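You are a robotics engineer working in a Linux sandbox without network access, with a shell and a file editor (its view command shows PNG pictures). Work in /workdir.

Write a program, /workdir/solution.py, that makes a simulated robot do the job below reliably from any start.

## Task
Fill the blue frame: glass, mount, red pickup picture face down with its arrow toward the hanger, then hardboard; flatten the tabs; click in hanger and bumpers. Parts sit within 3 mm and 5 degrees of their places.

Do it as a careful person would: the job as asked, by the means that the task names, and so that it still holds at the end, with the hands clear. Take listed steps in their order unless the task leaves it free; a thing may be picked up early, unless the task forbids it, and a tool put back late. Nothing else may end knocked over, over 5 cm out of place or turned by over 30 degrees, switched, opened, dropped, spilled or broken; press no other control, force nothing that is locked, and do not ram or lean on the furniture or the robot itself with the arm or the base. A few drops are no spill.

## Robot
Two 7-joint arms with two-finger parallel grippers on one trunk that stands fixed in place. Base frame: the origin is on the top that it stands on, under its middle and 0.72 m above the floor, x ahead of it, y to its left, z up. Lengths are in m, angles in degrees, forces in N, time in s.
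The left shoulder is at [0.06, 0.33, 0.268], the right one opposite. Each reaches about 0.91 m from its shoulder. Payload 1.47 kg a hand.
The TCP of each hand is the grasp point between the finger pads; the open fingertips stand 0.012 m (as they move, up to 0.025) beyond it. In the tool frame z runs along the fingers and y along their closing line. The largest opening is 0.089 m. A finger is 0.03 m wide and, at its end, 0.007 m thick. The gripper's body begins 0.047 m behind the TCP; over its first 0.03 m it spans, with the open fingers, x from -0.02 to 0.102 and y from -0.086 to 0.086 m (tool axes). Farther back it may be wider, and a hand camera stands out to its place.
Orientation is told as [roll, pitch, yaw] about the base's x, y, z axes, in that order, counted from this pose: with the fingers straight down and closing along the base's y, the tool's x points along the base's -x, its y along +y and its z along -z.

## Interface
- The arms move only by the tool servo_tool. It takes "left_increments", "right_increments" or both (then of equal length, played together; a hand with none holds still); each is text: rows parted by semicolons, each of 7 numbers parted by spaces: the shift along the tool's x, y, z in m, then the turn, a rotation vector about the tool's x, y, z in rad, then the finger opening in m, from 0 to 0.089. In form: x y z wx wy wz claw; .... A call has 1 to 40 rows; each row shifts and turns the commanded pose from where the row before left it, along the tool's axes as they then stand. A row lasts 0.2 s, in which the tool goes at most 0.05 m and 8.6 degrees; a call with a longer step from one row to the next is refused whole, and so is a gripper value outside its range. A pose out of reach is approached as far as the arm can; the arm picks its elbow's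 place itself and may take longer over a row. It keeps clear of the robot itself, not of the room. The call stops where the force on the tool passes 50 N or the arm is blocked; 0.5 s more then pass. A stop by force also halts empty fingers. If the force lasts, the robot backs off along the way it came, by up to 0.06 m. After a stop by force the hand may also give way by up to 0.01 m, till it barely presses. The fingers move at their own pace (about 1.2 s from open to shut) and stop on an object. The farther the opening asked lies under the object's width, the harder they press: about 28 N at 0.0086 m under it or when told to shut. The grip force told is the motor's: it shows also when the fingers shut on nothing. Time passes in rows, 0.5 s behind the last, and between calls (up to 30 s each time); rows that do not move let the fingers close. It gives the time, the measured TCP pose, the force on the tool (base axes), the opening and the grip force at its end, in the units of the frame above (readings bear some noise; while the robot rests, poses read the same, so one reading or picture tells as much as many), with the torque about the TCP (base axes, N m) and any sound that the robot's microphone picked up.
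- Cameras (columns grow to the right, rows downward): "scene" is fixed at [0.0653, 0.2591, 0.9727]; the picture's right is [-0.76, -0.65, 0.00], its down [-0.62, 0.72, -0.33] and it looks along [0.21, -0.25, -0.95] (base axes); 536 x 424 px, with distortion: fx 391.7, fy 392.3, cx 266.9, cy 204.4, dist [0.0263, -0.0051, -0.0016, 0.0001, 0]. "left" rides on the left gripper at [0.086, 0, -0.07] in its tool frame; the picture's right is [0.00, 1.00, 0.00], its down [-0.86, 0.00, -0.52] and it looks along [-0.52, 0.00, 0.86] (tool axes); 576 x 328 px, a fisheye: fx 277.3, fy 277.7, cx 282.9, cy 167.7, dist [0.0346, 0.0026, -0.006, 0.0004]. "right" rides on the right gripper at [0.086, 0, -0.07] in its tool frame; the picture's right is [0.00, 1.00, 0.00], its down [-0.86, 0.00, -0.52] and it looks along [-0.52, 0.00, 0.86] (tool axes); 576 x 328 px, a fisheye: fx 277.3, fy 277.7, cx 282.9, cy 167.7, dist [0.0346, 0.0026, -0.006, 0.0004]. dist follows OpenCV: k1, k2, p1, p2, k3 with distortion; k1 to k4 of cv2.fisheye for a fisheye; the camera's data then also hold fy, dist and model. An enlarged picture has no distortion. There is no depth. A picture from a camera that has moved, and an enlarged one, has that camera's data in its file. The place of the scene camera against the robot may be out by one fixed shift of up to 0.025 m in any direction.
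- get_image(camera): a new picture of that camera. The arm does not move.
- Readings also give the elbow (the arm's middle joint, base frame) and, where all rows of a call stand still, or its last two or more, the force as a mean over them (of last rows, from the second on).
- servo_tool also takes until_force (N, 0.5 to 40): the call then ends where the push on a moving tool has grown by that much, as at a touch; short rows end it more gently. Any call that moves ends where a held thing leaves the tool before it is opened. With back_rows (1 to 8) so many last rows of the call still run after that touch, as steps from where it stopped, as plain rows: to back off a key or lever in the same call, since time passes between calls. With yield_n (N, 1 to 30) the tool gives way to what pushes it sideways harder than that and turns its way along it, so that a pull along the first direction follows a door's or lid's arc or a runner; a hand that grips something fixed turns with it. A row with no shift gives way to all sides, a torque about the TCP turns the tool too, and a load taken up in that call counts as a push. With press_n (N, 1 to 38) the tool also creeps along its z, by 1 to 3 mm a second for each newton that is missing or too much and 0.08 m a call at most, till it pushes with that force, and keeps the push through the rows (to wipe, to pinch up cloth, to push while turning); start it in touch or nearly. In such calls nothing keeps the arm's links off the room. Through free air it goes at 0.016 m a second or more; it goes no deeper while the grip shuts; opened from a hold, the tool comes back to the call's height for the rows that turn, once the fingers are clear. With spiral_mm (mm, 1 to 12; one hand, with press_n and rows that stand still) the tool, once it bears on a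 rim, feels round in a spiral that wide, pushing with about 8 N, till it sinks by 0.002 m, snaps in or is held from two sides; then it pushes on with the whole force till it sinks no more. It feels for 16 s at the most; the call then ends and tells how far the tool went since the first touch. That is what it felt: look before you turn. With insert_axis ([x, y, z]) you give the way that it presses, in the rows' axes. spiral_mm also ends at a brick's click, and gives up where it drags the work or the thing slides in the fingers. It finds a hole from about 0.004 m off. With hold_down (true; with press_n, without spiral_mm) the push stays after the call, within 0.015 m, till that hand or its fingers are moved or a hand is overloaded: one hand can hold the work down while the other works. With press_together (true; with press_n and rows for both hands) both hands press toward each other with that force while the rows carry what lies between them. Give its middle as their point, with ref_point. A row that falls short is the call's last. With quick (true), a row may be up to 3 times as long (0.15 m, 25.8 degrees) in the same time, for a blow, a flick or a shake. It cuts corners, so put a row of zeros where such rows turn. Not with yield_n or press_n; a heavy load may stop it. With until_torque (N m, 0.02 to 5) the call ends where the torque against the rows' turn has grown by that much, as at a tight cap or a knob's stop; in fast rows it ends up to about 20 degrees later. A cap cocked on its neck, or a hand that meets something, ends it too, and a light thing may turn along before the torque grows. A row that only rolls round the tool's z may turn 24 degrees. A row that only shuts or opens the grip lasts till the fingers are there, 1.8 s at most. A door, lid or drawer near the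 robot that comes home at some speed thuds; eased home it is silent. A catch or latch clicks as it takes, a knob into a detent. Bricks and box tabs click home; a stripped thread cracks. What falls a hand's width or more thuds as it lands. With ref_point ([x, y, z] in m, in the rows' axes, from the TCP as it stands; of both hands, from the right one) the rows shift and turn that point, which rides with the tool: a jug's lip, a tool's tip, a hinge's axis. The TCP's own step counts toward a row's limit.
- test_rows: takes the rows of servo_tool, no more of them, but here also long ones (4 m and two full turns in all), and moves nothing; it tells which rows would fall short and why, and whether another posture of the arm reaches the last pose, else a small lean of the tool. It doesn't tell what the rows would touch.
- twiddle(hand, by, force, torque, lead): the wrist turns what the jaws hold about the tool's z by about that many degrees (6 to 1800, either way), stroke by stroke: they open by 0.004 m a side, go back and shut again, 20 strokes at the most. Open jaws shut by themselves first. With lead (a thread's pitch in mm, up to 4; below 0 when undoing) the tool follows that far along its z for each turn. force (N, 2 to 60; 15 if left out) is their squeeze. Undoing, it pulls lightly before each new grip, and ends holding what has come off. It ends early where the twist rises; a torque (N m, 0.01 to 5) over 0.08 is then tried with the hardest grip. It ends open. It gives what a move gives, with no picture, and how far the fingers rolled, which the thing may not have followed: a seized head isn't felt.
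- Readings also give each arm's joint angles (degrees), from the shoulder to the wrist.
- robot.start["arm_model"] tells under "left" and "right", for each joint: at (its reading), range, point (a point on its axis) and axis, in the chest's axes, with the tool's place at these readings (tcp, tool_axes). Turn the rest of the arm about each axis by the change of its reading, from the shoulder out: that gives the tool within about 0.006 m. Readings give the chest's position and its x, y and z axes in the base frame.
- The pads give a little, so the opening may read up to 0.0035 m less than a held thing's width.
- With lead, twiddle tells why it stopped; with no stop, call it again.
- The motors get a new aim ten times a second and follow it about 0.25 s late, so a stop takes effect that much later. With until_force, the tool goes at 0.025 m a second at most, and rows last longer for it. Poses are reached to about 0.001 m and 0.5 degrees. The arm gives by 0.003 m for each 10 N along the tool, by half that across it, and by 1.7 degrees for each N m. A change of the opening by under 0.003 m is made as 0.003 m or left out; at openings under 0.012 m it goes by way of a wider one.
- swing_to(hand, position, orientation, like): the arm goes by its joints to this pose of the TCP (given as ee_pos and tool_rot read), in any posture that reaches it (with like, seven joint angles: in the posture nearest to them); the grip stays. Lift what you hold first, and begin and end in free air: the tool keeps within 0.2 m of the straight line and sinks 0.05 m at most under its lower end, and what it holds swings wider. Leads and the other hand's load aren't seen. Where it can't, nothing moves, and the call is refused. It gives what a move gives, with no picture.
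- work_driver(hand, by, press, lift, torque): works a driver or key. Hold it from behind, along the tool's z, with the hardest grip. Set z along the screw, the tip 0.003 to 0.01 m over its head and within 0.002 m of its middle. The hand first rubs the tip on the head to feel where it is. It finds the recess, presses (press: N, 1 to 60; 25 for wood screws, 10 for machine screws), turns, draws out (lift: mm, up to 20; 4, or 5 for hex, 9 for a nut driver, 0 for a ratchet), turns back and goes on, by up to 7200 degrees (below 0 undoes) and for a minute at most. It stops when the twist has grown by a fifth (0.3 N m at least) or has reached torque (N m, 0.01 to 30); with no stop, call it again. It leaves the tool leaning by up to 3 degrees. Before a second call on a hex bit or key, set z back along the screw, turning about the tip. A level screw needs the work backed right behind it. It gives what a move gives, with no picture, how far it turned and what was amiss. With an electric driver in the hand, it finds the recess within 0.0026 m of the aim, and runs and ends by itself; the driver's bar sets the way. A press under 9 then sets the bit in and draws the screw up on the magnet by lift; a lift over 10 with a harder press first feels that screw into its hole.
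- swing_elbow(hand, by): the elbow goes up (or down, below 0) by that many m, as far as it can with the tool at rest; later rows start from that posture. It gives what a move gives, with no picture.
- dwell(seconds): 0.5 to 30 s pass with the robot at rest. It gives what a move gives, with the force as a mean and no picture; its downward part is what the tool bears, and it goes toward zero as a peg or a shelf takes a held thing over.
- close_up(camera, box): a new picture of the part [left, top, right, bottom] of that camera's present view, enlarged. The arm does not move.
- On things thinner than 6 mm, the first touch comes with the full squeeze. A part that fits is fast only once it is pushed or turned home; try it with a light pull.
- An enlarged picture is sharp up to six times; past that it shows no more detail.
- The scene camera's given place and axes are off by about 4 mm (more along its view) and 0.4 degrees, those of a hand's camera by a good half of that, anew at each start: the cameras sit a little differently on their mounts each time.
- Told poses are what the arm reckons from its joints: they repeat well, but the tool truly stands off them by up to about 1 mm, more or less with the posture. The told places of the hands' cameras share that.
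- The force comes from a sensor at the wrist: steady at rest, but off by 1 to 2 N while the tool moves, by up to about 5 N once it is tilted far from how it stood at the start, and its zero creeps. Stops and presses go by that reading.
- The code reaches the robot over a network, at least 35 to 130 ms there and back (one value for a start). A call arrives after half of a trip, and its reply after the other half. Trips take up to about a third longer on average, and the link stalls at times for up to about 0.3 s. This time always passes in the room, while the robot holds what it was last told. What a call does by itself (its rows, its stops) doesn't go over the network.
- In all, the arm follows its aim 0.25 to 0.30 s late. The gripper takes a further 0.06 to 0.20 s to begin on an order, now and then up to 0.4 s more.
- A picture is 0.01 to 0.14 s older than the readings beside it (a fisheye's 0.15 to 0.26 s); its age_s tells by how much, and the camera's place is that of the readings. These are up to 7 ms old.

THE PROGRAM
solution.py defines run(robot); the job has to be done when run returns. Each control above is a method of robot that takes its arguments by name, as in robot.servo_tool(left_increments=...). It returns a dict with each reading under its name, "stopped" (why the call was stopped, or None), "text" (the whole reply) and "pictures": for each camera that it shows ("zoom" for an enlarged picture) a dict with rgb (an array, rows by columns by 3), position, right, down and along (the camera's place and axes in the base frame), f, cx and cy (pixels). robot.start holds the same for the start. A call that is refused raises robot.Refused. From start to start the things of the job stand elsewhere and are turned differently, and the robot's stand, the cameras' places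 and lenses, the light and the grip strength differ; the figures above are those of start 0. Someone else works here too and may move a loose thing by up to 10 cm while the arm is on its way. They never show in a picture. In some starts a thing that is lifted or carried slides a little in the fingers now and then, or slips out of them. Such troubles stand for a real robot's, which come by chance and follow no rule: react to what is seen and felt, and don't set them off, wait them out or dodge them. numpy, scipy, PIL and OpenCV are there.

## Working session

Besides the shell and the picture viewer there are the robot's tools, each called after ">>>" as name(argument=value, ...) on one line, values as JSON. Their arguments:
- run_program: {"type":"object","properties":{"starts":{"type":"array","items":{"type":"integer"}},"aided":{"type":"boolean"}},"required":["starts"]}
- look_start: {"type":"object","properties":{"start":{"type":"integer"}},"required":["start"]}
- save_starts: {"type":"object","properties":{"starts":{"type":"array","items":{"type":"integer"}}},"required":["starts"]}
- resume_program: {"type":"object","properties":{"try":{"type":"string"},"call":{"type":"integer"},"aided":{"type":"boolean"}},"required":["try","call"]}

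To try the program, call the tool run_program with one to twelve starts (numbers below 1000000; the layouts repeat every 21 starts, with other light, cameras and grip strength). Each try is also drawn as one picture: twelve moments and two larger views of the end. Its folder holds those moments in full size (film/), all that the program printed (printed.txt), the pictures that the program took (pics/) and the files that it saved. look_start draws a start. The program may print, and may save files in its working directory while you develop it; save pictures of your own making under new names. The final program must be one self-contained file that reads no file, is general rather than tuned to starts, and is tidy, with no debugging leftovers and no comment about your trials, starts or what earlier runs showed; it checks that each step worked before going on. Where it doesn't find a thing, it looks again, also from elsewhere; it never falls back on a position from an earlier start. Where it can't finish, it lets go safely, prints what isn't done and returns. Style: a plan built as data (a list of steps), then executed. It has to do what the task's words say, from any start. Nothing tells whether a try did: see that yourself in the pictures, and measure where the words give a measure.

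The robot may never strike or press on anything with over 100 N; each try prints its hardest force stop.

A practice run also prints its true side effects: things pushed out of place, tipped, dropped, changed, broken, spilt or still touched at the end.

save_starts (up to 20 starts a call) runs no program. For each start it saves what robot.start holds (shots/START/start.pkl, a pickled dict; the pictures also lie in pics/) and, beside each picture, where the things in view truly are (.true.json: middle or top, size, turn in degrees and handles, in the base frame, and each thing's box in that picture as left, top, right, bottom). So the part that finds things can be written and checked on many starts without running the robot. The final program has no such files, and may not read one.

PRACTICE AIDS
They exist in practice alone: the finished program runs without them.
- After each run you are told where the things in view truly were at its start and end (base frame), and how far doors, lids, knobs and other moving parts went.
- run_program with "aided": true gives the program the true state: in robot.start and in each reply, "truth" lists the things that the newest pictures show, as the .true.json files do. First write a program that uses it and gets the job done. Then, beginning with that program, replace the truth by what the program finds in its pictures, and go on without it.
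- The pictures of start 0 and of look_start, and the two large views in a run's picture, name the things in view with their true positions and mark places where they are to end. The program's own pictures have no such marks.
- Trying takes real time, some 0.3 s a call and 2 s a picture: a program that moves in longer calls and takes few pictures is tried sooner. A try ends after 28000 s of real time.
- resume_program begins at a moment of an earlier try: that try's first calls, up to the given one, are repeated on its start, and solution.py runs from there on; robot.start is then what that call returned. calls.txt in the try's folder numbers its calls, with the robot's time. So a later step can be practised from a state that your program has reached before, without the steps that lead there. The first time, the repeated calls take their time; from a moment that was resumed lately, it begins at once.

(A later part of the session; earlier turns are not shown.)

```bash
cd /workdir && cat w/parts.py w/final.py w/main_final.py w/dev.py w/main_dev.py w/build.py
```

```text
# Where fingers close on a part: the hand's yaws, the point between the fingertips, the part's width there,
# and whether its head stays free for the other hand. They are listed by the part's kind and roll.
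Pinch = collections.namedtuple("Pinch", "yaws point width head_free", defaults=[False])
ANY_YAW = range(0, 360, 15)
PINCHES = {("bumper", 0): [Pinch(ANY_YAW, (0, 0, 0.0015), 0.014)],
           ("bumper", TIPPED): [Pinch((90, -90), (0, 0.002, -0.0054), 0.014), Pinch((90, -90), (0, -0.0035, 0.0017), 0.014)],
           ("bumper", 90): [Pinch((-90,), (0, -0.004, -0.0165), 0.0046, True), Pinch((90, -90), (0, -0.004, 0.0045), 0.014),
                            Pinch((0, 180), (0, -0.004, 0.0015), 0.015)],
           ("bumper", 180): [Pinch(ANY_YAW, (0, 0, 0.001), 0.0046, True)],
           ("hanger", 0): [Pinch((0, 180), (0, 0, 0.0015), 0.012), Pinch((90, -90), (0, 0, 0.0015), 0.044)],
           ("hanger", 90): [Pinch((-90,), (0, -0.003, 0.0045), 0.044, True), Pinch((90,), (0, -0.003, 0.0045), 0.044),
                            *(Pinch((0, 180), (x, -0.003, 0.0015), 0.015) for x in (0.016, -0.016))],
           ("hanger", 180): [Pinch((90, -90), (0, 0, 0.006), 0.044, True), Pinch((0, 180), (0, 0, 0.006), 0.012)]}
# The hand's pitch, and where along the fingers' width the part then sits.
LEANS = [(0, 0), (0, 0.009), (0, -0.009)] + [(-side * pitch, side * offset) for pitch in (15, 22, 30)
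                                             for offset in (0.01, 0.004) for side in (1, -1)]
MEETINGS = [(0.33, 0, 0.13), (0.38, 0, 0.2), (0.42, 0, 0.28)]
# Each seat's kind of part, its place in the frame, the number of its holes and a way along the wood.
SEATS = {"hanger": ("hanger", HOLES[4:].mean(0), (4, 5), X),
         **{f"bumper {k + 1}": ("bumper", HOLES[k], (k,), -X * np.sign(HOLES[k, 0])) for k in range(4)}}
# Offsets at which the pegs are tried, along and across the camera's line of sight.
PEG_SEARCH = np.array([(0, 0, 0), (-1.7, 0, 0), (1.7, 0, 0), (0, 1.5, 0), (0, -1.5, 0), (-3.4, 0, 0), (3.4, 0, 0)]) / 1000


def grips(pinch, roll, leans=LEANS):
    """Tool poses, in a part's frame, at which the fingers close on it."""
    rest = turn(X, -roll)
    for pitch, offset in leans if pinch.point[2] > 0 else leans[:1]:
        corner = (0.015 - abs(offset)) * abs(math.sin(math.radians(pitch)))
        for yaw in pinch.yaws:
            yield placed(rest @ downward(yaw, pitch), [offset, 0, fingertip(pinch.width)], pinch.point + rest[:, 2] * max(0, corner - 0.002))


def sweep(tool, opening, height):
    """How far the fingers stand out toward each bearing, below a height."""
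    balls = moved_balls(tool, finger_balls(opening))
    low = balls[balls[:, 2] - balls[:, 3] < height]
    return np.max(low[:, :3] @ np.array([heading(yaw) for yaw in ANY_YAW]).T + low[:, 3:], axis=0, initial=-1.0)


def promising(options, part, opening, touches):
    """The grips that may miss what the fingers have met, as (height, sweep), the likeliest first."""
    if not touches:
        return options
    heights, sweeps = zip(*touches)
    chances = [np.clip(np.min(sweeps, 0) - sweep(part @ grip, opening, max(heights)), 0, 0.006).sum() for grip in options]
    return [options[k] for k in np.argsort(-np.round(chances, 2), kind="stable") if chances[k] > 0.006]


def opening_for(width):
    return width + (0.014 if width > 0.01 else 0.0075)


def drawn_back(tool, distance):
    return tool @ pose(-Z * distance)


def by_the_head(arm):
    return arm.held[2, 2] < -0.7 and arm.width < 0.02


class Parts(Tabs):
    """Clicks the hanger and the bumpers into the frame."""

    def list_parts(self):
        """Notes where the loose parts may lie."""
        views, self.views = self.views or self.survey(self.arms), []
        fixtures = [box for name, box in self.things.items() if name.startswith("slot")] + ROBOT_BODY
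        taken = [(self.frame @ pose(SEATS[name][1]), np.array([0.022 * (name == "hanger"), 0, 0])) for name in self.seated]
        self.things = {name: box for name, box in self.things.items() if not name.startswith("loose")}
        self.spots = {}
        for kind in PARTS:
            def likelihood(spot):
                ball, on_frame = np.array([[*spot[0], 0.012]]), np.all(np.abs(apply(inverse(self.frame), spot[0])[:2]) < FRAME_HALF)
                possible = box_gap(ball, fixtures + taken) > 0 and ball_gap(ball, self.bases) > -0.008 and on_frame == (spot[0][2] > 0.01)
                return possible * spot[1] * 0.5 ** sum(np.linalg.norm(spot[0] - place) < 0.02 for place in self.barren)
            spots = sorted(spot_parts(kind, views) + spot_parts(kind, views, self.frame, (0.14, 0.14)), key=likelihood, reverse=True)
            missing = sum(seat[0] == kind for name, seat in SEATS.items() if name not in self.seated)
            self.spots[kind] = [place for place, _ in filter(likelihood, spots[:missing])]
            log('SPOTS', kind, [(np.round(s[0] * 1000).astype(int).tolist(), round(float(likelihood(s)), 2)) for s in spots[:missing + 2]])  #DEV
            for k, place in enumerate(self.spots[kind]):
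                self.things[f"loose {kind} {k}"] = (pose(place), np.array([0.005, 0.005, 0.015]))

    def examine(self, kind, spot):
        """Looks at a spot from three sides; gives the roll and pose of the part there, or None."""
        def from_sides(arm):
            arm.grip(OPEN)
            views, first = [], azimuth(spot - arm.shoulder) + 180
            for pitch in (0, -15, 0):
                def novelty(yaw):
                    return min([110] + [abs(wrap(yaw - azimuth(view.camera[:3, 2]))) for view in views]) - 0.1 * abs(wrap(yaw - first))
                angles = [(yaw, other) for pitches in ((pitch, pitch + 15, pitch - 15), (-30, 30, -40))
                          for yaw in sorted(ANY_YAW, key=novelty, reverse=True) for other in pitches]
                views.append(arm.look(spot + Z * 0.008, 0.04, 0.19, angles))
            return views
        return find_part(kind, self.with_either_arm(spot, from_sides), spot)

    def take(self, arm, kind, roll, part, width, options, touches, blockers=()):
        """Closes a hand on a part that lies on the bench or in the other hand."""
        opening = opening_for(width)
        own = [name for name, (at, _) in self.things.items() if name.startswith("loose") and np.hypot(*(at - part)[:2, 3]) < 0.018]
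        spare = own + ["frame"] * bool(part[2, 3] > FRAME_HEIGHT)
        leeway = (0.003, 0.003, 0, 0, 0, 0 if kind == "bumper" and roll % 180 == 0 else 3)
        arm.grip(opening)
        for _ in range(6):
            grip = arm.approach(promising(options, part, opening, touches),
                                lambda grip: [drawn_back(part @ grip, back) for back in (0.045, 0)], arm.clear_of(opening, spare, margin=0.002))
            view, hands = arm.zoom(part[:3, 3], 0.04), [*blockers, (fingers(opening), arm.tool)]
            before = part  #DEV
            part = fit(PARTS[kind], [view], part, leeway, rest_axes(part, roll), hands)[0]
            log('HOVER', arm.side, kind, round(1000 * evidence(PARTS[kind], [view], part, hands)), six(inverse(before) @ part))  #DEV
            require(evidence(PARTS[kind], [view], part, hands) > 0.5 * LEAST_EVIDENCE[kind], f"the {kind} is no longer there")
            arm.feel(part @ grip, step=0.003)
            log('DOWN', six(inverse(part @ grip) @ arm.tool))  #DEV
            if (inverse(arm.tool) @ part @ grip)[2, 3] < 0.0032:
                break
            height = moved_balls(arm.tool, finger_balls(opening))[:, 2].min()
            touches.append((height, sweep(arm.tool, opening, height)))
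            arm.move(drawn_back(part @ grip, 0.045))
        else:
            raise NoWay(f"something is in the fingers' way at the {kind}")
        arm.grip(0.0)
        log('WIDTH', arm.width * 1000)  #DEV
        if not 0.7 * width < arm.width < width + 0.002:
            arm.grip(opening)
            raise Trouble(f"the fingers did not close on the {kind}")
        arm.holds, arm.held = kind, inverse(arm.tool) @ part
        arm.held[1, 3] = inverse(grip)[1, 3]
        for name in own:
            del self.things[name]
        return arm

    def check_part(self, arm):
        """Measures how the part sits in the fingers; gives the camera's line of sight to it."""
        part = arm.tool @ arm.held
        view, hand = arm.zoom(part[:3, 3], 0.03), [(fingers(arm.width), arm.tool)]
        axes = pose(apply(part, [0, 0, 0.004]), arm.tool[:3, :3])
        seen, share = fit(PARTS[arm.holds], [view], part, (0.003, 0, 0, 0, 1.5 * (arm.holds == "hanger"), 0), axes, hand)
        log('HELD', arm.holds, round(share, 2), round(1000 * evidence(PARTS[arm.holds], [view], seen, hand)), six(inverse(axes) @ seen @ inverse(part) @ axes))  #DEV
        require(share > 0.3, f"the {arm.holds} does not show in the fingers")
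        arm.held = inverse(arm.tool) @ seen
        return unit(seen[:3, 3] - view.eye)

    def pick_part(self, kind):
        """Lifts a loose part; gives the arm and its pinch."""
        if self.spots is None or not self.spots[kind]:
            self.list_parts()
        spots, self.spots = self.spots, None
        require(spots[kind], f"no {kind} is in sight")
        spot = spots[kind].pop(0)
        found = self.examine(kind, spot)
        if found is None:
            self.barren.append(spot)
            raise Trouble(f"no {kind} is where one seemed to be")
        (roll, part), touches = found, []
        for pinch in PINCHES[kind, roll]:
            with contextlib.suppress(NoWay):
                arm = self.with_either_arm(spot, lambda arm: self.take(arm, kind, roll, part, pinch.width, list(grips(pinch, roll)), touches))
                arm.move(drawn_back(arm.aim, 0.045), step=0.012)
                self.spots = spots
                return arm, pinch
        raise Trouble(f"the {kind} is out of the fingers' reach")

    def set_down(self, arm):
        """Lays the held part on the hardboard, where either hand can take it from any side."""
        kind, opening = arm.holds, opening_for(arm.width)
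        roll = min((0, 90, 180, 270), key=lambda roll: rest_axes(arm.held, roll)[2, 2])

        def plan(yaw):
            return [placed(turn(Z, yaw) @ turn(X, roll), [0, 0, 0.0015], self.frame[:3, 3] + Z * lift) @ inverse(arm.held)
                    for lift in (0.05, 0.02, -0.002)]
        arm.other.park()
        over, low, deep = plan(arm.approach(ANY_YAW, plan, arm.clear_of(opening, spare=["frame"], load=False)))
        arm.move(low)
        arm.feel(deep, force=2)
        arm.grip(opening)
        arm.holds = None
        arm.move(over, step=0.012)
        if self.spots is not None:
            self.spots[kind].insert(0, self.frame[:3, 3])

    def meeting(self, giver):
        """The giver's pose from which the other hand gets its part by the head, and that hand's grips; or None."""
        taker, pinch = giver.other, PINCHES[giver.holds, 0][0]
        for place, lean in itertools.product(MEETINGS, (45, 60, 30, 88, 75)):
            tool = placed(downward(-90 * giver.sign, -lean), giver.held[:3, 3], place)
            part = tool @ giver.held
            joints = giver.posture_for([tool, drawn_back(tool, 0.06)], giver.clear_of(giver.width))
            if part[2, 2] > -0.1 and joints is not None:
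                clear = taker.clear_of(opening_for(pinch.width), other=(joints, giver.width), margin=0.008)
                options = [grip for grip in grips(pinch, 0, LEANS[:1])
                           if taker.posture_for([drawn_back(part @ grip, back) for back in (0.045, 0)], clear) is not None]
                if options:
                    return tool, options
        return None

    def hand_over(self, giver):
        """Passes a part to the other hand, which takes it by the head; tells whether there was a way."""
        taker, kind = giver.other, giver.holds
        taker.park()
        meeting = self.meeting(giver)
        if meeting is None:
            return False
        giver.approach(meeting[:1], lambda at: [at, drawn_back(at, 0.06)], giver.clear_of(giver.width))
        self.check_part(giver)
        self.take(taker, kind, 0, giver.tool @ giver.held, PINCHES[kind, 0][0].width, meeting[1], [], [(fingers(giver.width), giver.tool)])
        giver.grip(giver.width + 0.014)
        giver.holds = None
        giver.move(drawn_back(giver.aim, 0.06), step=0.015)
        giver.park()
        return True

    def fetch_part(self, kind):
        """Gets a part into a hand, held by its head with the pegs ahead; gives that arm."""
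        for _ in range(3):
            arm, pinch = self.pick_part(kind)
            if by_the_head(arm):
                return arm
            if pinch.head_free and self.hand_over(arm):
                return arm.other
            self.set_down(arm)
        raise Trouble(f"the {kind} cannot be taken by its head")

    def seat(self, name, yaw):
        return self.frame @ pose(SEATS[name][1], turn(Z, yaw))

    def inserting(self, arm, name, yaw):
        """Tool poses: to see the hole from, over the wood beside it, over the hole, home, and drawn back."""
        home = self.seat(name, yaw) @ inverse(arm.held)
        over = shifted(home, Z * (PEG + 0.004))
        peek = shifted(home, Z * 0.03 - 0.012 * heading(azimuth(home[:3, 0])))
        return [peek, shifted(over, self.frame[:3, :3] @ SEATS[name][3] * 0.008), over, home, drawn_back(home, 0.04)]

    def find_seat(self, arm, name):
        """Shifts the frame's pose so that the seat's nearest hole lies where the hand's camera sees it."""
        eye = apply(inverse(self.frame) @ arm.tool, CAMERA_MOUNT[:3, 3])
        number = min(SEATS[name][2], key=lambda number: np.linalg.norm(HOLES[number] - eye))
        hole = apply(self.frame, HOLES[number])
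        view = arm.zoom(hole, 0.03)
        pixel = find_hole(view, self.frame, number)
        require(pixel is not None, f"the hole for the {name} does not show")
        log('HOLE', (view.on_plane(pixel, hole) - hole) * 1000)  #DEV
        self.set_frame(shifted(self.frame, view.on_plane(pixel, hole) - hole))

    def insert(self, arm, name):
        """Lets the held part's pegs down into their holes, and leaves it there."""
        kind, opening, clicks = arm.holds, opening_for(arm.width), self.clicks
        yaws = sorted(PINCHES[kind, 0][0].yaws, key=lambda yaw: gap(arm.aim, self.inserting(arm, name, yaw)[0])[1])
        yaw = arm.approach(yaws, lambda yaw: self.inserting(arm, name, yaw), arm.clear_of(opening, spare=["frame"], load=False))
        self.find_seat(arm, name)
        sight = self.check_part(arm)
        _, beside, over, _, _ = self.inserting(arm, name, yaw)
        arm.move(shifted(beside, Z * 0.006))
        require(arm.feel(shifted(beside, -Z * 0.012), force=2), f"the {kind} does not come down on the frame")
        level = arm.tool[2, 3]
        error = level - (over[2, 3] - 0.004)
        arm.held = inverse(arm.tool) @ shifted(arm.tool @ arm.held, -error * sight / sight[2])
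        arm.move(shifted(arm.aim, Z * 0.004))
        _, _, over, home, away = self.inserting(arm, name, yaw)
        log('LEVEL', round(error * 1000, 1))  #DEV
        for slip in PEG_SEARCH:
            arm.settle(shifted(over, turn(Z, azimuth(sight)) @ slip), apply(arm.held, [0, 0, -PEG]))
            miss = (apply(arm.tool @ arm.held, [0, 0, -PEG]) - self.seat(name, yaw)[:3, 3]) @ turn(Z, azimuth(sight)) * 1000  #DEV
            arm.feel(at_height(arm.aim, home[2, 3]))
            first = level - arm.tool[2, 3]  #DEV
            if level - arm.tool[2, 3] < 0.004:
                arm.press(10)
            entered = level - arm.tool[2, 3] > 0.0035
            log('PEG', miss[:2], round(first * 1000, 1), round((level - arm.tool[2, 3]) * 1000, 1), 'sight', round(math.degrees(math.acos(-sight[2]))))  #DEV
            if entered:
                break
            arm.back_off(Z * 0.009)
        else:
            raise Trouble(f"the {kind} does not go into its seat")
        arm.grip(opening)
        arm.holds, self.seated[name] = None, clicks
        arm.back_off(away[:3, 3] - home[:3, 3])

    def press_home(self, arm, name):
        """Presses on a part that stands in its seat till it clicks."""
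        def plan(yaw):
            return [placed(downward(yaw), TIP, apply(self.seat(name, 0), Z * (PART_TOP + lift))) for lift in (0.025, 0.008, -0.004)]
        kind, clicks = SEATS[name][0], self.seated[name]
        yaws = sorted(azimuth(self.frame[:3, 0]) + np.array(PINCHES[kind, 0][0].yaws), key=lambda yaw: gap(arm.aim, plan(yaw)[0])[1])
        arm.grip(0.0)
        over, low, deep = plan(arm.approach(yaws, plan, arm.clear_of(0.0, spare=["frame"])))
        arm.move(low)
        if not arm.feel(deep):
            self.spots = None
            del self.seated[name]
            raise Trouble(f"the {name} is not in its seat")
        log('TOP', round((arm.tool[2, 3] - deep[2, 3] - 0.004) * 1000, 1))  #DEV
        for force in (25, 35, 43):
            arm.bear_down(force)
            log('PRESS', force, arm.force, self.clicks - clicks)  #DEV
            if self.clicks > clicks:
                break
        arm.back_off(over[:3, 3] - arm.aim[:3, 3])
        require(self.clicks > clicks, f"the {name} does not click")

    def click_in(self, name):
        kind = SEATS[name][0]
        if name in self.seated:
            self.with_either_arm(self.seat(name, 0)[:3, 3], lambda arm: self.press_home(arm, name))
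        else:
            arm = next((arm for arm in self.arms if arm.holds == kind), None) or self.fetch_part(kind)
            self.insert(arm, name)
            self.press_home(arm, name)


class Job(Parts):
    """Works through a plan, and gets over troubles where it can."""

    def draw_back(self):
        """Notes what the hands still hold, and takes them out of any contact."""
        for arm in self.arms:
            if arm.holds and arm.width < 0.0006:
                log('LOST', arm.holds)  #DEV
                arm.holds, self.spots = None, None
            if gap(arm.aim, arm.rest)[0] > 0.01:
                arm.back_off(-0.04 * arm.aim[:3, 2])

    def recover(self, regrip):
        """Gets ready for another go: finds the frame anew, and puts down a part that is badly held."""
        self.draw_back()
        if self.frame is not None:
            self.with_either_arm(self.frame[:3, 3], self.see_frame)
        for arm in self.arms:
            if arm.holds in PARTS and (regrip or not by_the_head(arm)):
                self.set_down(arm)

    def clear_hands(self):
        for arm in self.arms:
            arm.park()
            arm.grip(OPEN)

    def let_go(self):
        """Puts down what the hands hold and takes them away, as far as that can be done."""
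        faults = Trouble, self.robot.Refused
        with contextlib.suppress(*faults):
            self.draw_back()
        for arm in self.arms:
            with contextlib.suppress(*faults):
                if arm.holds:
                    self.set_down(arm) if arm.holds in PARTS else self.return_sheet(arm)
            with contextlib.suppress(*faults):
                if arm.holds:
                    arm.feel(at_height(arm.aim, 0.02), step=0.005)
                    arm.grip(opening_for(arm.width))
                    arm.holds = None
                    arm.back_off(Z * 0.05)
        with contextlib.suppress(*faults):
            self.clear_hands()

    def attempt(self, step, *things):
        """Carries out one step; gives what was wrong in the end, or None."""
        complaint = None
        for count in range(ATTEMPTS):
            try:
                if complaint:
                    self.recover(regrip=count > 1)
                step(self, *things)
                return None
            except (Trouble, self.robot.Refused) as trouble:
                complaint = str(trouble)
                log('TROUBLE', complaint, 'call', self.robot.n, [f.name for f in traceback.extract_tb(trouble.__traceback__)][1:])  #DEV
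        return complaint


ATTEMPTS = 6
PLAN = [("find the frame", Job.find_frame),
        ("measure the right camera", Job.calibrate, "right"),
        ("measure the left camera", Job.calibrate, "left"),
        ("find the sheets", Job.find_sheets),
        ("find the hanger and the bumpers", Job.list_parts),
        ("lay in the glass", Job.lay_sheet, "glass"),
        ("lay in the mount", Job.lay_sheet, "mount"),
        ("lay in the picture", Job.lay_sheet, "picture"),
        ("see that the arrow points to the hanger", Job.check_arrow),
        ("lay in the hardboard", Job.lay_sheet, "hardboard"),
        ("flatten the tabs", Job.flatten_tabs),
        *((f"click in the {name}", Job.click_in, name) for name in SEATS),
        ("take the hands away", Job.clear_hands)]


def run(robot):
    job = Job(robot)
    for number, (name, *step) in enumerate(PLAN):
        complaint = job.attempt(*step)
        if complaint:
            job.let_go()
            print(f"Stopped, as {complaint}. Not done: {'; '.join(left[0] for left in PLAN[number:])}.")
            return
    print("The frame is filled, and its tabs, hanger and bumpers are in place.")


ARM_MODEL = {'left': {'at': [61.67, -30.41, -24.45, 125.7, -12.21, 82.55, -138.11], 'range': [[-175.0, 175.0], [-116.0, 118.0], [-175.0, 175.0], [-3.0, 181.0], [-175.0, 175.0], [-95.0, 178.0], [-175.0, 175.0]], 'point': [[0.06, 0.33, 0.0], [0.06, 0.33, 0.0], [-0.0104, 0.4605, 0.2527], [0.0283, 0.4346, 0.2769], [0.2995, 0.2136, 0.3078], [0.2995, 0.2136, 0.3078], [0.3562, 0.1629, 0.2109]], 'axis': [[0.0, 0.0, -1.0], [0.8802, 0.4745, 0.0], [0.2402, -0.4455, -0.8625], [0.6319, 0.7462, -0.2095], [-0.7386, 0.6617, 0.1291], [0.6673, 0.7448, 0.0002], [-0.0005, 0.0002, 1.0]], 'slides': [False, False, False, False, False, False, False],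 'tcp': [0.3562, 0.1628, 0.0611], 'tool_axes': [[-1.0, -0.0005, -0.0005], [-0.0005, 1.0, -0.0002], [0.0005, -0.0002, -1.0]]}, 'right': {'at': [63.31, -22.95, -24.49, 122.5, -9.52, 78.78, -137.59], 'range': [[-175.0, 175.0], [-116.0, 118.0], [-175.0, 175.0], [-3.0, 181.0], [-175.0, 175.0], [-95.0, 178.0], [-175.0, 175.0]], 'point': [[0.06, -0.33, 0.0], [0.06, -0.33, 0.0], [0.0087, -0.4321, 0.2698], [0.0479, -0.4025, 0.2885], [0.3154, -0.1753, 0.2965], [0.3154, -0.1753, 0.2965], [0.3715, -0.1241, 0.1994]], 'axis': [[0.0, 0.0, 1.0], [-0.8935, 0.4491, 0.0], [-0.1751, -0.3484, 0.9208], [-0.6417, 0.7497, 0.1616], [0.7238, 0.6617, -0.1954], [-0.6748, 0.738, -0.0006], [-0.0002, -0.001, -1.0]], 'slides': [False, False, False, False, False, False, False], 'tcp': [0.3715, -0.1242, 0.0496], 'tool_axes': [[-1.0, -0.0005, 0.0002], [-0.0005, 1.0, -0.001], [-0.0002, -0.001, -1.0]]}}
import pickle,os,traceback,functools
np.set_printoptions(precision=2, suppress=True, linewidth=200)
LOG=open('log.txt','w',buffering=1)
def log(*a): print(*a,file=LOG)
def six(T): return np.r_[T[:3,3]*1000,np.degrees(rotvec(T[:3,:3]))]
class Spy:
    def __init__(s, robot, verbose=True):
        s.r=robot; s.start=dict(robot.start); s.Refused=robot.Refused; s.n=0; s.last=robot.start; s.truth=robot.start.get('truth'); s.verbose=verbose; s.tag=''
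        s.start.setdefault('arm_model',ARM_MODEL)
        if 'left' not in (s.start.get('pictures') or {}) or 'right' not in s.start['pictures']:
            s.start['pictures']={h:robot.get_image(camera=h)['pictures'][h] for h in('left','right')}; s.n=2
        pickle.dump(s.start,open('start.pkl','wb'))
    def __getattr__(s,name):
        f=getattr(s.r,name)
        def call(**kw):
            try: r=f(**kw)
            except s.Refused as e:
                log('REFUSED',name,{k:v for k,v in kw.items() if 'incre' not in k},str(e)[:300]); raise
            s.n+=1
            if 'truth' in r: s.truth=r['truth']
            if 'left_ee_pos' in r:
                s.last=r
                if s.verbose:
                  for h in ('left','right'):
                    if h+'_increments' in kw or kw.get('hand')==h or (name=='dwell'):
                        extra={k:v for k,v in kw.items() if 'incre' not in k and k not in('hand','position','orientation','like')}
                        odd={k:v for k,v in r.items() if k not in('stopped','text','t','truth','pictures','stops so far') and not k.startswith(('left','right','chest','stopped in'))}
                        st=r['stopped'] or ''
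                        if 'as much as was asked' in st: st='TOUCH'
                        log('#%d %.0f %s %s'%(s.n,r['t'],name[:2],h[0]),np.array(r[h+'_ee_pos'])*1000,np.round(r[h+'_tool_rot']).astype(int),'F',np.array(r[h+'_contact_force']),'w',round(r[h+'_grip_width']*1000,1),'q',np.round(r[h+'_joint angles']).astype(int),extra or '',st,odd or '')
            if name=='test_rows' and 'fall short' in r['text']: log('#%d'%s.n,'TEST',r['text'][r['text'].find('('):][:150])
            if name in('get_image','close_up'):
                p=list(r['pictures'].values())[0]
                pickle.dump(dict(pic=p,tag=s.tag,camera=kw['camera'],read={k:v for k,v in s.last.items() if k not in('pictures','truth')},truth=r.get('truth')),open('p%03d.pkl'%s.n,'wb'))
                if s.verbose: log('#%d'%s.n,'pic',kw['camera'],kw.get('box',''),s.tag)
            return r
        return call
    def true(s,name):
        if not s.truth: return []
        t=s.truth['things'] if isinstance(s.truth,dict) else s.truth
        return [x for x in t if name in x['name']]
    def say(s,*names):
        for n in names:
            for x in s.true(n): log('   TRUE',x['name'],x['centre'],x.get('yaw'),x.get('tilt'),x.get('foot_top_z'),x.get('now',''))


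def dump(job):
    d={k:v for k,v in job.__dict__.items() if k not in('robot','readings','left','right','arms','lenses','bases','views')}
    d['_arms']=[{k:getattr(a,k) for k in('correction','holds','held','opening')} for a in job.arms]
    return d
def run(robot):
    robot=Spy(robot); job=Job(robot); first=0
    if RESUME:
        import base64
        first,d=pickle.loads(base64.b64decode(RESUME))
        for a,s in zip(job.arms,d.pop('_arms')): a.__dict__.update(s)
        job.__dict__.update(d)
    for k,(name,*step) in enumerate(PLAN):
        if k<first: continue
        log('STEP',k,name,'call',robot.n,'t',robot.last['t']); robot.tag=name
        pickle.dump((k,dump(job)),open('state%02d.pkl'%k,'wb'))
        try: bad=job.attempt(*step)
        except Exception as e:
            log(traceback.format_exc()); bad=repr(e)
        if bad: print('FAILED',name,bad); job.let_go(); break
    log('END calls',robot.n)
# build.py [RUN STEP] : development build, optionally resuming at a step of a run
import sys,base64,glob,re,os
src=''.join(open(f'/workdir/w/{f}.py').read() for f in ('core','see','arm','job','parts','final','dev'))
res=None
if len(sys.argv)>2:
    d=sorted(glob.glob(f'/workdir/runs/*{sys.argv[1]}'))[-1]; k=int(sys.argv[2])
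    import pickle; st=pickle.load(open(f'{d}/state{k:02d}.pkl','rb')); old=int(os.path.basename(d)[:3])<=34
    res=base64.b64encode(pickle.dumps((st[0]+(old and k>7),st[1]))).decode()
    L=open(d+'/log.txt').read().split('\n'); l=[l for l in L if l.startswith(f'STEP {k} ')][0]
    n=int(re.search(r'call (\d+)',l).group(1))
    end=[l for l in L if l.startswith('END calls')]
    total=len(open(d+'/calls.txt').read().strip().split('\n'))
    off=total-int(end[0].split()[2]) if end else int(os.environ.get('OFF',0))
    print(os.path.basename(d),l.strip(),'=> resume call',n+off)
src+=f'\nRESUME={res!r}\n'+open(os.environ.get('MAIN','/workdir/w/main_dev.py')).read()
open('/workdir/solution.py','w').write(src); compile(src,'s','exec')
```

```bash
cd /workdir && cat w/job.py
```

```text
# --------------------------------------------------------------------------- the job
TIP = np.array([0, 0, fingertip(0)])
TIP_CORNERS = np.array([TIP + [x, y, 0] for x in (-0.009, 0.009) for y in (-0.0065, 0.0065)])
SHEET_GRIP, SHEET_OPENING = 0.02, 0.028
# Places, along the recess's wall and away from it, at which a sheet's foot is tried; and drags that bed a sheet.
SHEET_SEARCH = np.array([(0, 3.5, 0), (-1.3, 4.5, 0), (1.3, 4.5, 0), (0, 7, 0), (-2.6, 5, 0), (2.6, 5, 0)]) / 1000
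SHEET_DRAGS = np.array([(0, -5, 0), (0, -5, 0), (3, -3, 0), (-5, -3, 0), (0, 0, 0)]) / 1000
# Views as (yaw, pitch, sidestep), for the left hand; the right one takes them mirrored.
CALIBRATION_VIEWS = [(90, 20, 0.22), (180, 20, -0.22), (270, 20, 0.22), (180, -10, 0.15), (110, 0, -0.22)]
SURVEY_VIEWS = [(90, 10), (180, 10), (270, 20), (135, -5)]
HOLDING_FORCE = 28
# The way of a fingertip's leading corner, as (inward, up) from a tab's hinge, and the hand's (yaw, pitch, roll) for it.
TAB_TRACK = [(-0.016, 0.035), (-0.016, 0.01), (0.003, 0.01), (0.009, 0.008), (0.017, 0.007), (0.017, 0.011), (0.017, -0.006), (0.017, 0.035)]
FOLDS = [(yaw, pitch, roll) for pitch in (0, 15, -15) for roll in (0, 15, -15) for yaw in (0, 180)]


def around(yaw, pitch, widths=(0, 20, -20, 40, -40)):
    """Camera angles, from the wished ones outward."""
    return [(yaw + wider, pitch + steeper) for steeper in (0, 10, -10) for wider in widths]


def require(condition, complaint):
    if not condition:
        raise Trouble(complaint)


class Bench(Cell):
    """Knows where the frame and the other things are."""

    def __init__(self, robot):
        super().__init__(robot)
        self.frame = None
        self.views = []
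        self.racked, self.laid, self.arrow_side = {}, {}, 1
        self.folded, self.seated = set(), {}
        self.spots, self.barren = None, []
        self.things["unexplored"] = (BENCH, np.array([0.3, 0.6, RACK_TOP + 0.006]))

    def set_frame(self, frame):
        self.frame = frame
        self.things["frame"] = (frame @ pose([0, 0, -0.01]), np.r_[FRAME_HALF, 0.01])

    def survey(self, arms):
        """Pictures of the bench from above."""
        views = []
        for arm, (yaw, pitch) in itertools.product(arms, SURVEY_VIEWS):
            arm.other.park()
            with contextlib.suppress(NoWay):
                views.append(arm.look(np.array([0.27, arm.sign * 0.27, 0]), 0.25, 0.42, around(arm.sign * yaw, pitch)))
        require(views, "the hands get no view of the bench")
        return views

    def find_frame(self):
        for arm in self.arms:
            arm.grip(OPEN)
            arm.park()
        rough = spot_frame([View(self.robot.get_image(camera="scene")["pictures"]["scene"])])
        if rough is None:
            rough = spot_frame(self.survey(self.arms))
        require(rough is not None, "the blue frame is not in sight")
        self.set_frame(rough)

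    def see_frame(self, arm):
        """Looks at the frame, and around if it is not where it was."""
        for yaw in (180, 130, 230):
            view = arm.look(self.frame[:3, 3], 0.17, 0.3, around(yaw, 20))
            frame = fit_frame(view, self.frame)
            if frame is not None:
                self.set_frame(frame)
                return view
            rough = spot_frame([arm.wide()], self.frame, (0.25, 0.25))
            if rough is not None:
                self.set_frame(rough if rough[:3, 1] @ self.frame[:3, 1] > 0 else rough @ pose(rotation=turn(Z, 180)))
        raise Trouble("the frame is not to be seen")

    def calibrate(self, side):
        """Finds how a hand's camera sits, and which side of the frame takes the hanger, from the frame's holes."""
        arm = getattr(self, side)
        arm.other.park()
        self.see_frame(arm)
        frame, views = self.frame, []
        for yaw, pitch, aside in CALIBRATION_VIEWS:
            view = arm.look(frame[:3, 3], 0.17, 0.3, around(arm.sign * yaw, pitch), arm.sign * aside)
            views.append((view, fit(FRAME, [view], frame, (0.006, 0.006, 0.002, 0, 0, 2))[0]))
        ways = [([(view, find_holes(view, at @ way)) for view, at in views], frame @ way)
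                for way in (pose(), pose(rotation=turn(Z, 180)))]
        sightings, frame = max(ways, key=lambda way: sum(len(holes) for _, holes in way[0]))
        sightings = [(view, holes) for view, holes in sightings if len(holes) >= 4]
        require(sum(len(holes) > 4 for _, holes in sightings) >= 4, "too few of the frame's holes show")
        frame, arm.correction, sound = calibrate(sightings, frame)
        log('CAL', side, six(frame), six(arm.correction), sound, [len(h) for _, h in sightings])  #DEV
        require(sound, "the views of the frame do not agree")
        self.set_frame(frame)
        for view, _ in views:
            view.camera = view.told @ arm.correction
        self.views += [view for view, _ in views] + self.survey([arm])

    def find_sheets(self):
        """Finds the sheets in their rack and tells them apart; their y is turned to the picture's front."""
        views = self.views = self.views or self.survey(self.arms)
        sheets = spot_sheets(views)
        require(sheets is not None, "the sheets are not in sight")
        sheets = [fit(SHEET, views, at, (0.004, 0.002, 0.001, 0, 0, 1.5), at)[0] for at in sheets]
        colours = [edge_colour(views, at) for at in sheets]
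        glass = int(np.argmax([green / red for red, green, _ in colours]))
        hardboard, *papers = sorted(set(range(4)) - {glass}, key=lambda k: colours[k].sum())
        middle = (sheets[papers[0]][:3, 3] + sheets[papers[1]][:3, 3]) / 2 - Z * 0.045
        arm, matches = self.nearest_first(middle)[0], []
        arm.other.park()
        for way in (pose(), pose(rotation=turn(Z, 180))):
            view = arm.look(middle, 0.125, 0.33, around(azimuth((sheets[0] @ way)[:3, 1]), 7))
            matches += [(match, k, side, way) for k in papers for match, side in zip(arrow_match(view, sheets[k]), (1, -1))]
        match, picture, self.arrow_side, way = max(matches, key=lambda m: m[0])
        log('SHEETS', np.round(colours), [round(float(m[0]), 2) for m in matches], [six(s) for s in sheets])  #DEV
        require(match > 0.5, "the arrow on the picture does not show")
        numbers = {"glass": glass, "mount": sum(papers) - picture, "picture": picture, "hardboard": hardboard}
        self.racked = {name: sheets[k] @ way for name, k in numbers.items()}
        for name, at in self.racked.items():
            self.things[name] = (at @ pose([0, 0, -SHEET_WIDTH / 2]), np.array([SHEET_LENGTH, 0.004, SHEET_WIDTH]) / 2)
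            self.things["slot for " + name] = (at_height(at, 0), np.array([0.065, 0.022, 0.028]))
        self.things.pop("unexplored", None)


class Sheets(Bench):
    """Lays the sheets into the frame."""

    def bed(self, name):
        """The height of a sheet's bed over the frame's upper side."""
        return sum(itertools.takewhile(lambda t: t != THICKNESS[name], THICKNESS.values())) - RECESS_DEPTH

    def layings(self, name):
        """Ways (side, lean, last lean) to tip a sheet into the frame; side 1 brings its upper edge to the hanger."""
        sides = [self.arrow_side] if name == "picture" else [self.arrow_side, -self.arrow_side]
        return [(side, *leans) for leans in ((30, 30), (25, 20), (20, 10), (15, 0)) for side in sides]

    def laying(self, name, held, way):
        """Tool poses: over the recess, with the sheet standing in it, and then letting it sink on one finger."""
        (side, lean, last_lean), up = way, self.frame[:3, 2]
        ahead = side * self.frame[:3, 1]
        foot = apply(self.frame, [0, -side * (RECESS_HALF[1] - THICKNESS[name] / 2), self.bed(name)])
        tipping = np.cross(up, ahead)
        standing = placed(turn(tipping, lean) @ basis(ahead, up), [0, 0, -SHEET_WIDTH], foot) @ inverse(held)
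        path = [shifted(standing, up * 0.045 + ahead * 0.008), shifted(standing, up * 0.016), standing]
        finger = np.array([0, math.copysign(SHEET_OPENING / 2, standing[:3, 1] @ ahead), fingertip(SHEET_OPENING)])
        beside = tipping * ((standing[:3, 3] - foot) @ tipping)
        last_tilt = 90 - math.degrees(math.asin((0.012 - self.bed(name)) / SHEET_WIDTH))
        for share in np.linspace(0, 1, 14):
            tilt = lean + 8 + share * (last_tilt - lean - 8)
            edge = foot + SHEET_WIDTH * turn(tipping, tilt) @ up + beside
            path.append(placed(turn(tipping, share * (last_lean - lean)) @ standing[:3, :3],
                               finger - Z * (0.017 - 0.011 * share), edge))
        return path + [shifted(path[-1], ahead * 0.012), shifted(path[-1], ahead * 0.012 + up * 0.05)]

    def outward(self, name):
        """The way along a racked sheet that leads toward the frame."""
        along, place = self.racked[name][:3, 0], self.racked[name][:3, 3]
        return along * np.sign((self.frame[:3, 3] - place) @ along)

    def drawing(self, name, grip):
        """Tool poses that lift a sheet from its slot and draw it out from between the others."""
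        return [grip, shifted(grip, Z * 0.05), shifted(grip, Z * 0.05 + self.outward(name) * 0.19)]

    def fetch_sheet(self, name):
        sheet, out = self.racked[name], self.outward(name)
        arm = self.nearest_first(sheet[:3, 3])[0]
        arm.other.park()
        grips = [placed(downward(azimuth(way)), TIP, sheet[:3, 3] - Z * SHEET_GRIP + out * offset)
                 for offset in (0, 0.012, 0.024) for way in (-out, out)]
        free = arm.clear_of(SHEET_OPENING, spare=["frame", name])
        options = (grip for way in self.layings(name) for grip in grips
                   if arm.posture_for(self.laying(name, inverse(grip) @ sheet, way), free) is not None)
        arm.grip(0.022)
        grip = arm.approach(options, lambda at: [shifted(at, Z * 0.05), *self.drawing(name, at)], arm.clear_of(0.022, spare=[name]))
        view = arm.zoom(sheet[:3, 3], 0.1)
        edge, share = fit(SHEET, [view], sheet, (0, 0.002, 0, 0, 0, 0), sheet, [(fingers(0.022), arm.tool)])
        log('RACKED', name, share, six(inverse(sheet) @ edge))  #DEV
        require(share > 0.25, f"the {name} is not in its slot")
        require(not arm.feel(grip, force=4, step=0.004), f"the fingers met something at the {name}")
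        arm.grip(0.0)
        require(abs(arm.width - THICKNESS[name]) < 0.0009, f"the fingers did not close on the {name}")
        arm.holds, arm.held = name, inverse(arm.tool) @ sheet
        self.things.pop(name, None)
        _, lifted, drawn = self.drawing(name, grip)
        arm.move(lifted, step=0.012)
        arm.move(drawn)
        return arm

    def check_sheet(self, arm, side):
        """Measures with the other hand's camera how the sheet lies in the fingers, and where the frame is."""
        sheet = arm.tool @ arm.held
        angles = around(azimuth(side * self.frame[:3, 1]), -5, (0, 15, -15, 30, -30, 45, -45, 60, -60))
        angles += around(azimuth(-side * self.frame[:3, 1]), -35, (0, 20, -20, 40, -40, 60, -60))
        view = arm.other.look(apply(sheet, [0, 0, -0.12]), 0.16, 0.33, angles)
        hand = [(fingers(arm.width), arm.tool)]
        sheet, share = fit(SHEET, [view], sheet, (0.004, 0, 0.004, 0, 3, 0), pose(apply(arm.tool, TIP), sheet[:3, :3]), hand)
        frame = fit_frame(view, self.frame, hand + [(SHEET, sheet)])
        log('INHAND', arm.holds, round(share, 2), six(inverse(arm.tool @ arm.held) @ sheet), frame is not None and six(inverse(self.frame) @ frame))  #DEV
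        require(share > 0.3, f"the {arm.holds} does not show in the fingers")
        arm.held = inverse(arm.tool) @ sheet
        require(frame is not None, "the frame has been moved")
        self.set_frame(frame)

    def tip_in(self, arm):
        """Stands the held sheet against one wall of the recess and lets it sink toward the other."""
        name = arm.holds
        way = arm.approach(self.layings(name), lambda way: self.laying(name, arm.held, way),
                           arm.clear_of(SHEET_OPENING, spare=["frame"], load=False))
        self.check_sheet(arm, way[0])
        over, low, standing, *sinking, aside, away = path = self.laying(name, arm.held, way)
        if not arm.can_follow(arm.joints, path, arm.clear_of(SHEET_OPENING, spare=["frame"], load=False)):
            arm.other.park()
        arm.move(over)
        for along, off, _ in SHEET_SEARCH:
            ahead = self.frame[:3, 1] * way[0] * off
            arm.settle(shifted(low, self.frame[:3, 0] * along + ahead), apply(arm.held, [0, 0, -SHEET_WIDTH]))
            touched = arm.feel(shifted(arm.aim, standing[:3, 3] - low[:3, 3] - Z * 0.005), force=2)
            height = arm.tool[2, 3] - standing[2, 3]
            log('STAND', name, way, touched, height * 1000)  #DEV
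            if touched and height < -0.6 * self.bed(name):
                break
        else:
            arm.move(over)
            raise Trouble(f"the {name} does not come to stand in the recess")
        arm.move(shifted(arm.aim, -ahead), step=0.001)
        arm.grip(SHEET_OPENING)
        arm.holds, self.laid[name] = None, way[0]
        arm.move(*sinking, step=0.015)
        arm.move(aside, step=0.002)
        arm.move(away)

    def bed_sheet(self, arm, name):
        """Feels whether a sheet's last edge has come down, and drags the sheet off the rim if not."""
        axes = self.frame @ pose(rotation=turn(Z, 90 - 90 * self.laid[name]))

        def plan(angles):
            spots = [placed(axes[:3, :3] @ downward(*angles), TIP, apply(axes, Y * y)) for y in (0.079, 0.051)]
            return [shifted(at, Z * lift) for at in spots for lift in (0.03, -0.012, 0.03)]

        def height(over, deep):
            arm.move(over, shifted(deep, Z * 0.026))
            arm.feel(deep, force=2.5)
            return apply(inverse(axes), apply(arm.tool, TIP))[2]
        arm.grip(0.0)
        angles = [(yaw, 0, roll) for roll in (0, 15, -15) for yaw in (0, 180)]
        over_rim, rim, _, over, deep, _ = plan(arm.approach(angles, plan, arm.clear_of(0.0, spare=["frame"])))
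        level = height(over_rim, rim) + self.bed(name) + THICKNESS[name]
        arm.move(over_rim)
        for drag in SHEET_DRAGS:
            rise = height(over, deep) - level
            log('RISE', name, round(rise * 1000, 1))  #DEV
            if rise < 0.0015:
                break
            arm.press(5, axes[:3, :3] @ drag)
            arm.back_off(Z * 0.015)
        arm.move(over)
        require(-0.0025 < rise < 0.0015, f"the {name} does not lie flat in the recess")

    def lay_sheet(self, name):
        if name not in self.laid:
            self.tip_in(next((arm for arm in self.arms if arm.holds == name), None) or self.fetch_sheet(name))
        self.with_either_arm(self.frame[:3, 3], lambda arm: self.bed_sheet(arm, name))

    def check_arrow(self):
        view = self.with_either_arm(self.frame[:3, 3], self.see_frame)
        right, wrong = arrow_match(view, self.frame @ pose([0, SHEET_WIDTH / 2, self.bed("picture")], basis(-Z, Y)))
        log('ARROW', right, wrong)  #DEV
        require(right > max(wrong, 0.4), "the picture shows no arrow toward the hanger")

    def return_sheet(self, arm):
        """Stands the held sheet back in its slot."""
        name = arm.holds
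        arm.other.park()
        *_, over, home = arm.approach([self.drawing(name, self.racked[name] @ inverse(arm.held))[::-1]], lambda path: path,
                                      arm.clear_of(0.022, spare=[name], load=False))
        arm.move(over, step=0.02)
        arm.feel(home)
        arm.grip(0.022)
        arm.holds = None
        arm.move(over)


class Tabs(Sheets):
    """Folds the tabs down with one hand while the other holds the frame."""

    def folding(self, number, way):
        """Tool poses that take a fingertip's corner round a tab's hinge and then down on the tab."""
        tab = self.frame @ TABS[number]
        rotation = tab[:3, :3] @ downward(*way)
        corner = max(TIP_CORNERS * [way[1] != 0, 1, 1], key=lambda corner: rotation @ corner @ (2 * tab[:3, 1] - tab[:3, 2]))
        return [placed(rotation, corner, apply(tab, [0, y, z])) for y, z in TAB_TRACK]

    def holding(self, way):
        """Tool poses that put the shut fingers on the hardboard, leaning outward."""
        bearing, lean, yaw = way
        spot = apply(self.frame, np.clip(0.06 * heading(bearing) @ self.frame[:3, :3], [-0.055, -0.03, 0], [0.055, 0.03, 0]))
        at = placed(turn(heading(bearing + 90), lean) @ downward(bearing + yaw), TIP, spot)
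        return [shifted(at, Z * lift) for lift in (0.05, 0.012, -0.008)]

    def hold_frame(self, holder, numbers):
        """Presses on the hardboard so that the other hand has room at these tabs."""
        def leaves_room(way):
            joints = holder.posture_for(self.holding(way)[::-1], holder.clear_of(0.0, spare=["frame"]))
            if joints is None:
                return False
            clear = holder.other.clear_of(0.0, spare=["frame"], other=(joints, 0.0), margin=0.008)
            return all(any(holder.other.posture_for(self.folding(number, fold), clear) is not None for fold in FOLDS)
                       for number in numbers)
        ways = [(holder.sign * 90 + swing, lean, yaw) for lean in (20, 30) for swing in (0, 25, -25, 50, -50) for yaw in (90, -90)]
        holder.grip(0.0)
        _, low, deep = self.holding(holder.approach(filter(leaves_room, ways), self.holding, holder.clear_of(0.0, spare=["frame"])))
        holder.move(low)
        require(holder.feel(deep), "the hardboard is not under the fingers")
        holder.press(HOLDING_FORCE, hold_down=True)

    def fold_tab(self, arm, number):
        way = arm.approach(FOLDS, lambda way: self.folding(number, way), arm.clear_of(0.0, spare=["frame"]))
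        _, start, *track, flat, away = self.folding(number, way)
        arm.move(start, step=0.012)
        arm.play(arm.steps(track, 0.003))
        for force in (20, 38):
            require(arm.feel(flat), "a tab is not under the fingers")
            arm.bear_down(force)
            arm.back_off(track[-1][:3, 3] - arm.aim[:3, 3])
            arm.feel(flat, force=2.5)
            height = apply(inverse(self.frame @ TABS[number]) @ arm.tool, TIP_CORNERS)[:, 2].min()
            log('TAB', number, way, force, round(height * 1000, 1), arm.other.force)  #DEV
            arm.move(track[-1])
            if height < 0.002:
                self.folded.add(number)
                break
        arm.move(away)

    def check_tabs(self):
        """Keeps as folded only those tabs that show on the hardboard."""
        arm = self.right
        arm.other.park()
        arm.grip(OPEN)
        view = self.see_frame(arm)
        log('TABS', [round(float(tab_contrast(view, self.frame @ tab)), 2) for tab in TABS])  #DEV
        self.folded = {number for number in self.folded if tab_contrast(view, self.frame @ TABS[number]) > 0.4}

    def flatten_tabs(self):
        order = sorted(range(len(TABS)), key=lambda number: (self.frame @ TABS[number])[1, 3])
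        for arm, numbers in ((self.left, order[3:]), (self.right, order[:3])):
            self.check_tabs()
            numbers = [number for number in numbers if number not in self.folded]
            if numbers:
                arm.park()
                arm.grip(0.0)
                self.hold_frame(arm.other, numbers)
                for number in numbers:
                    self.fold_tab(arm, number)
                arm.other.back_off(Z * 0.06)
        self.check_tabs()
        self.robot.say('tab', 'frame')  #DEV
        require(len(self.folded) == len(TABS), "not all tabs lie flat")
```

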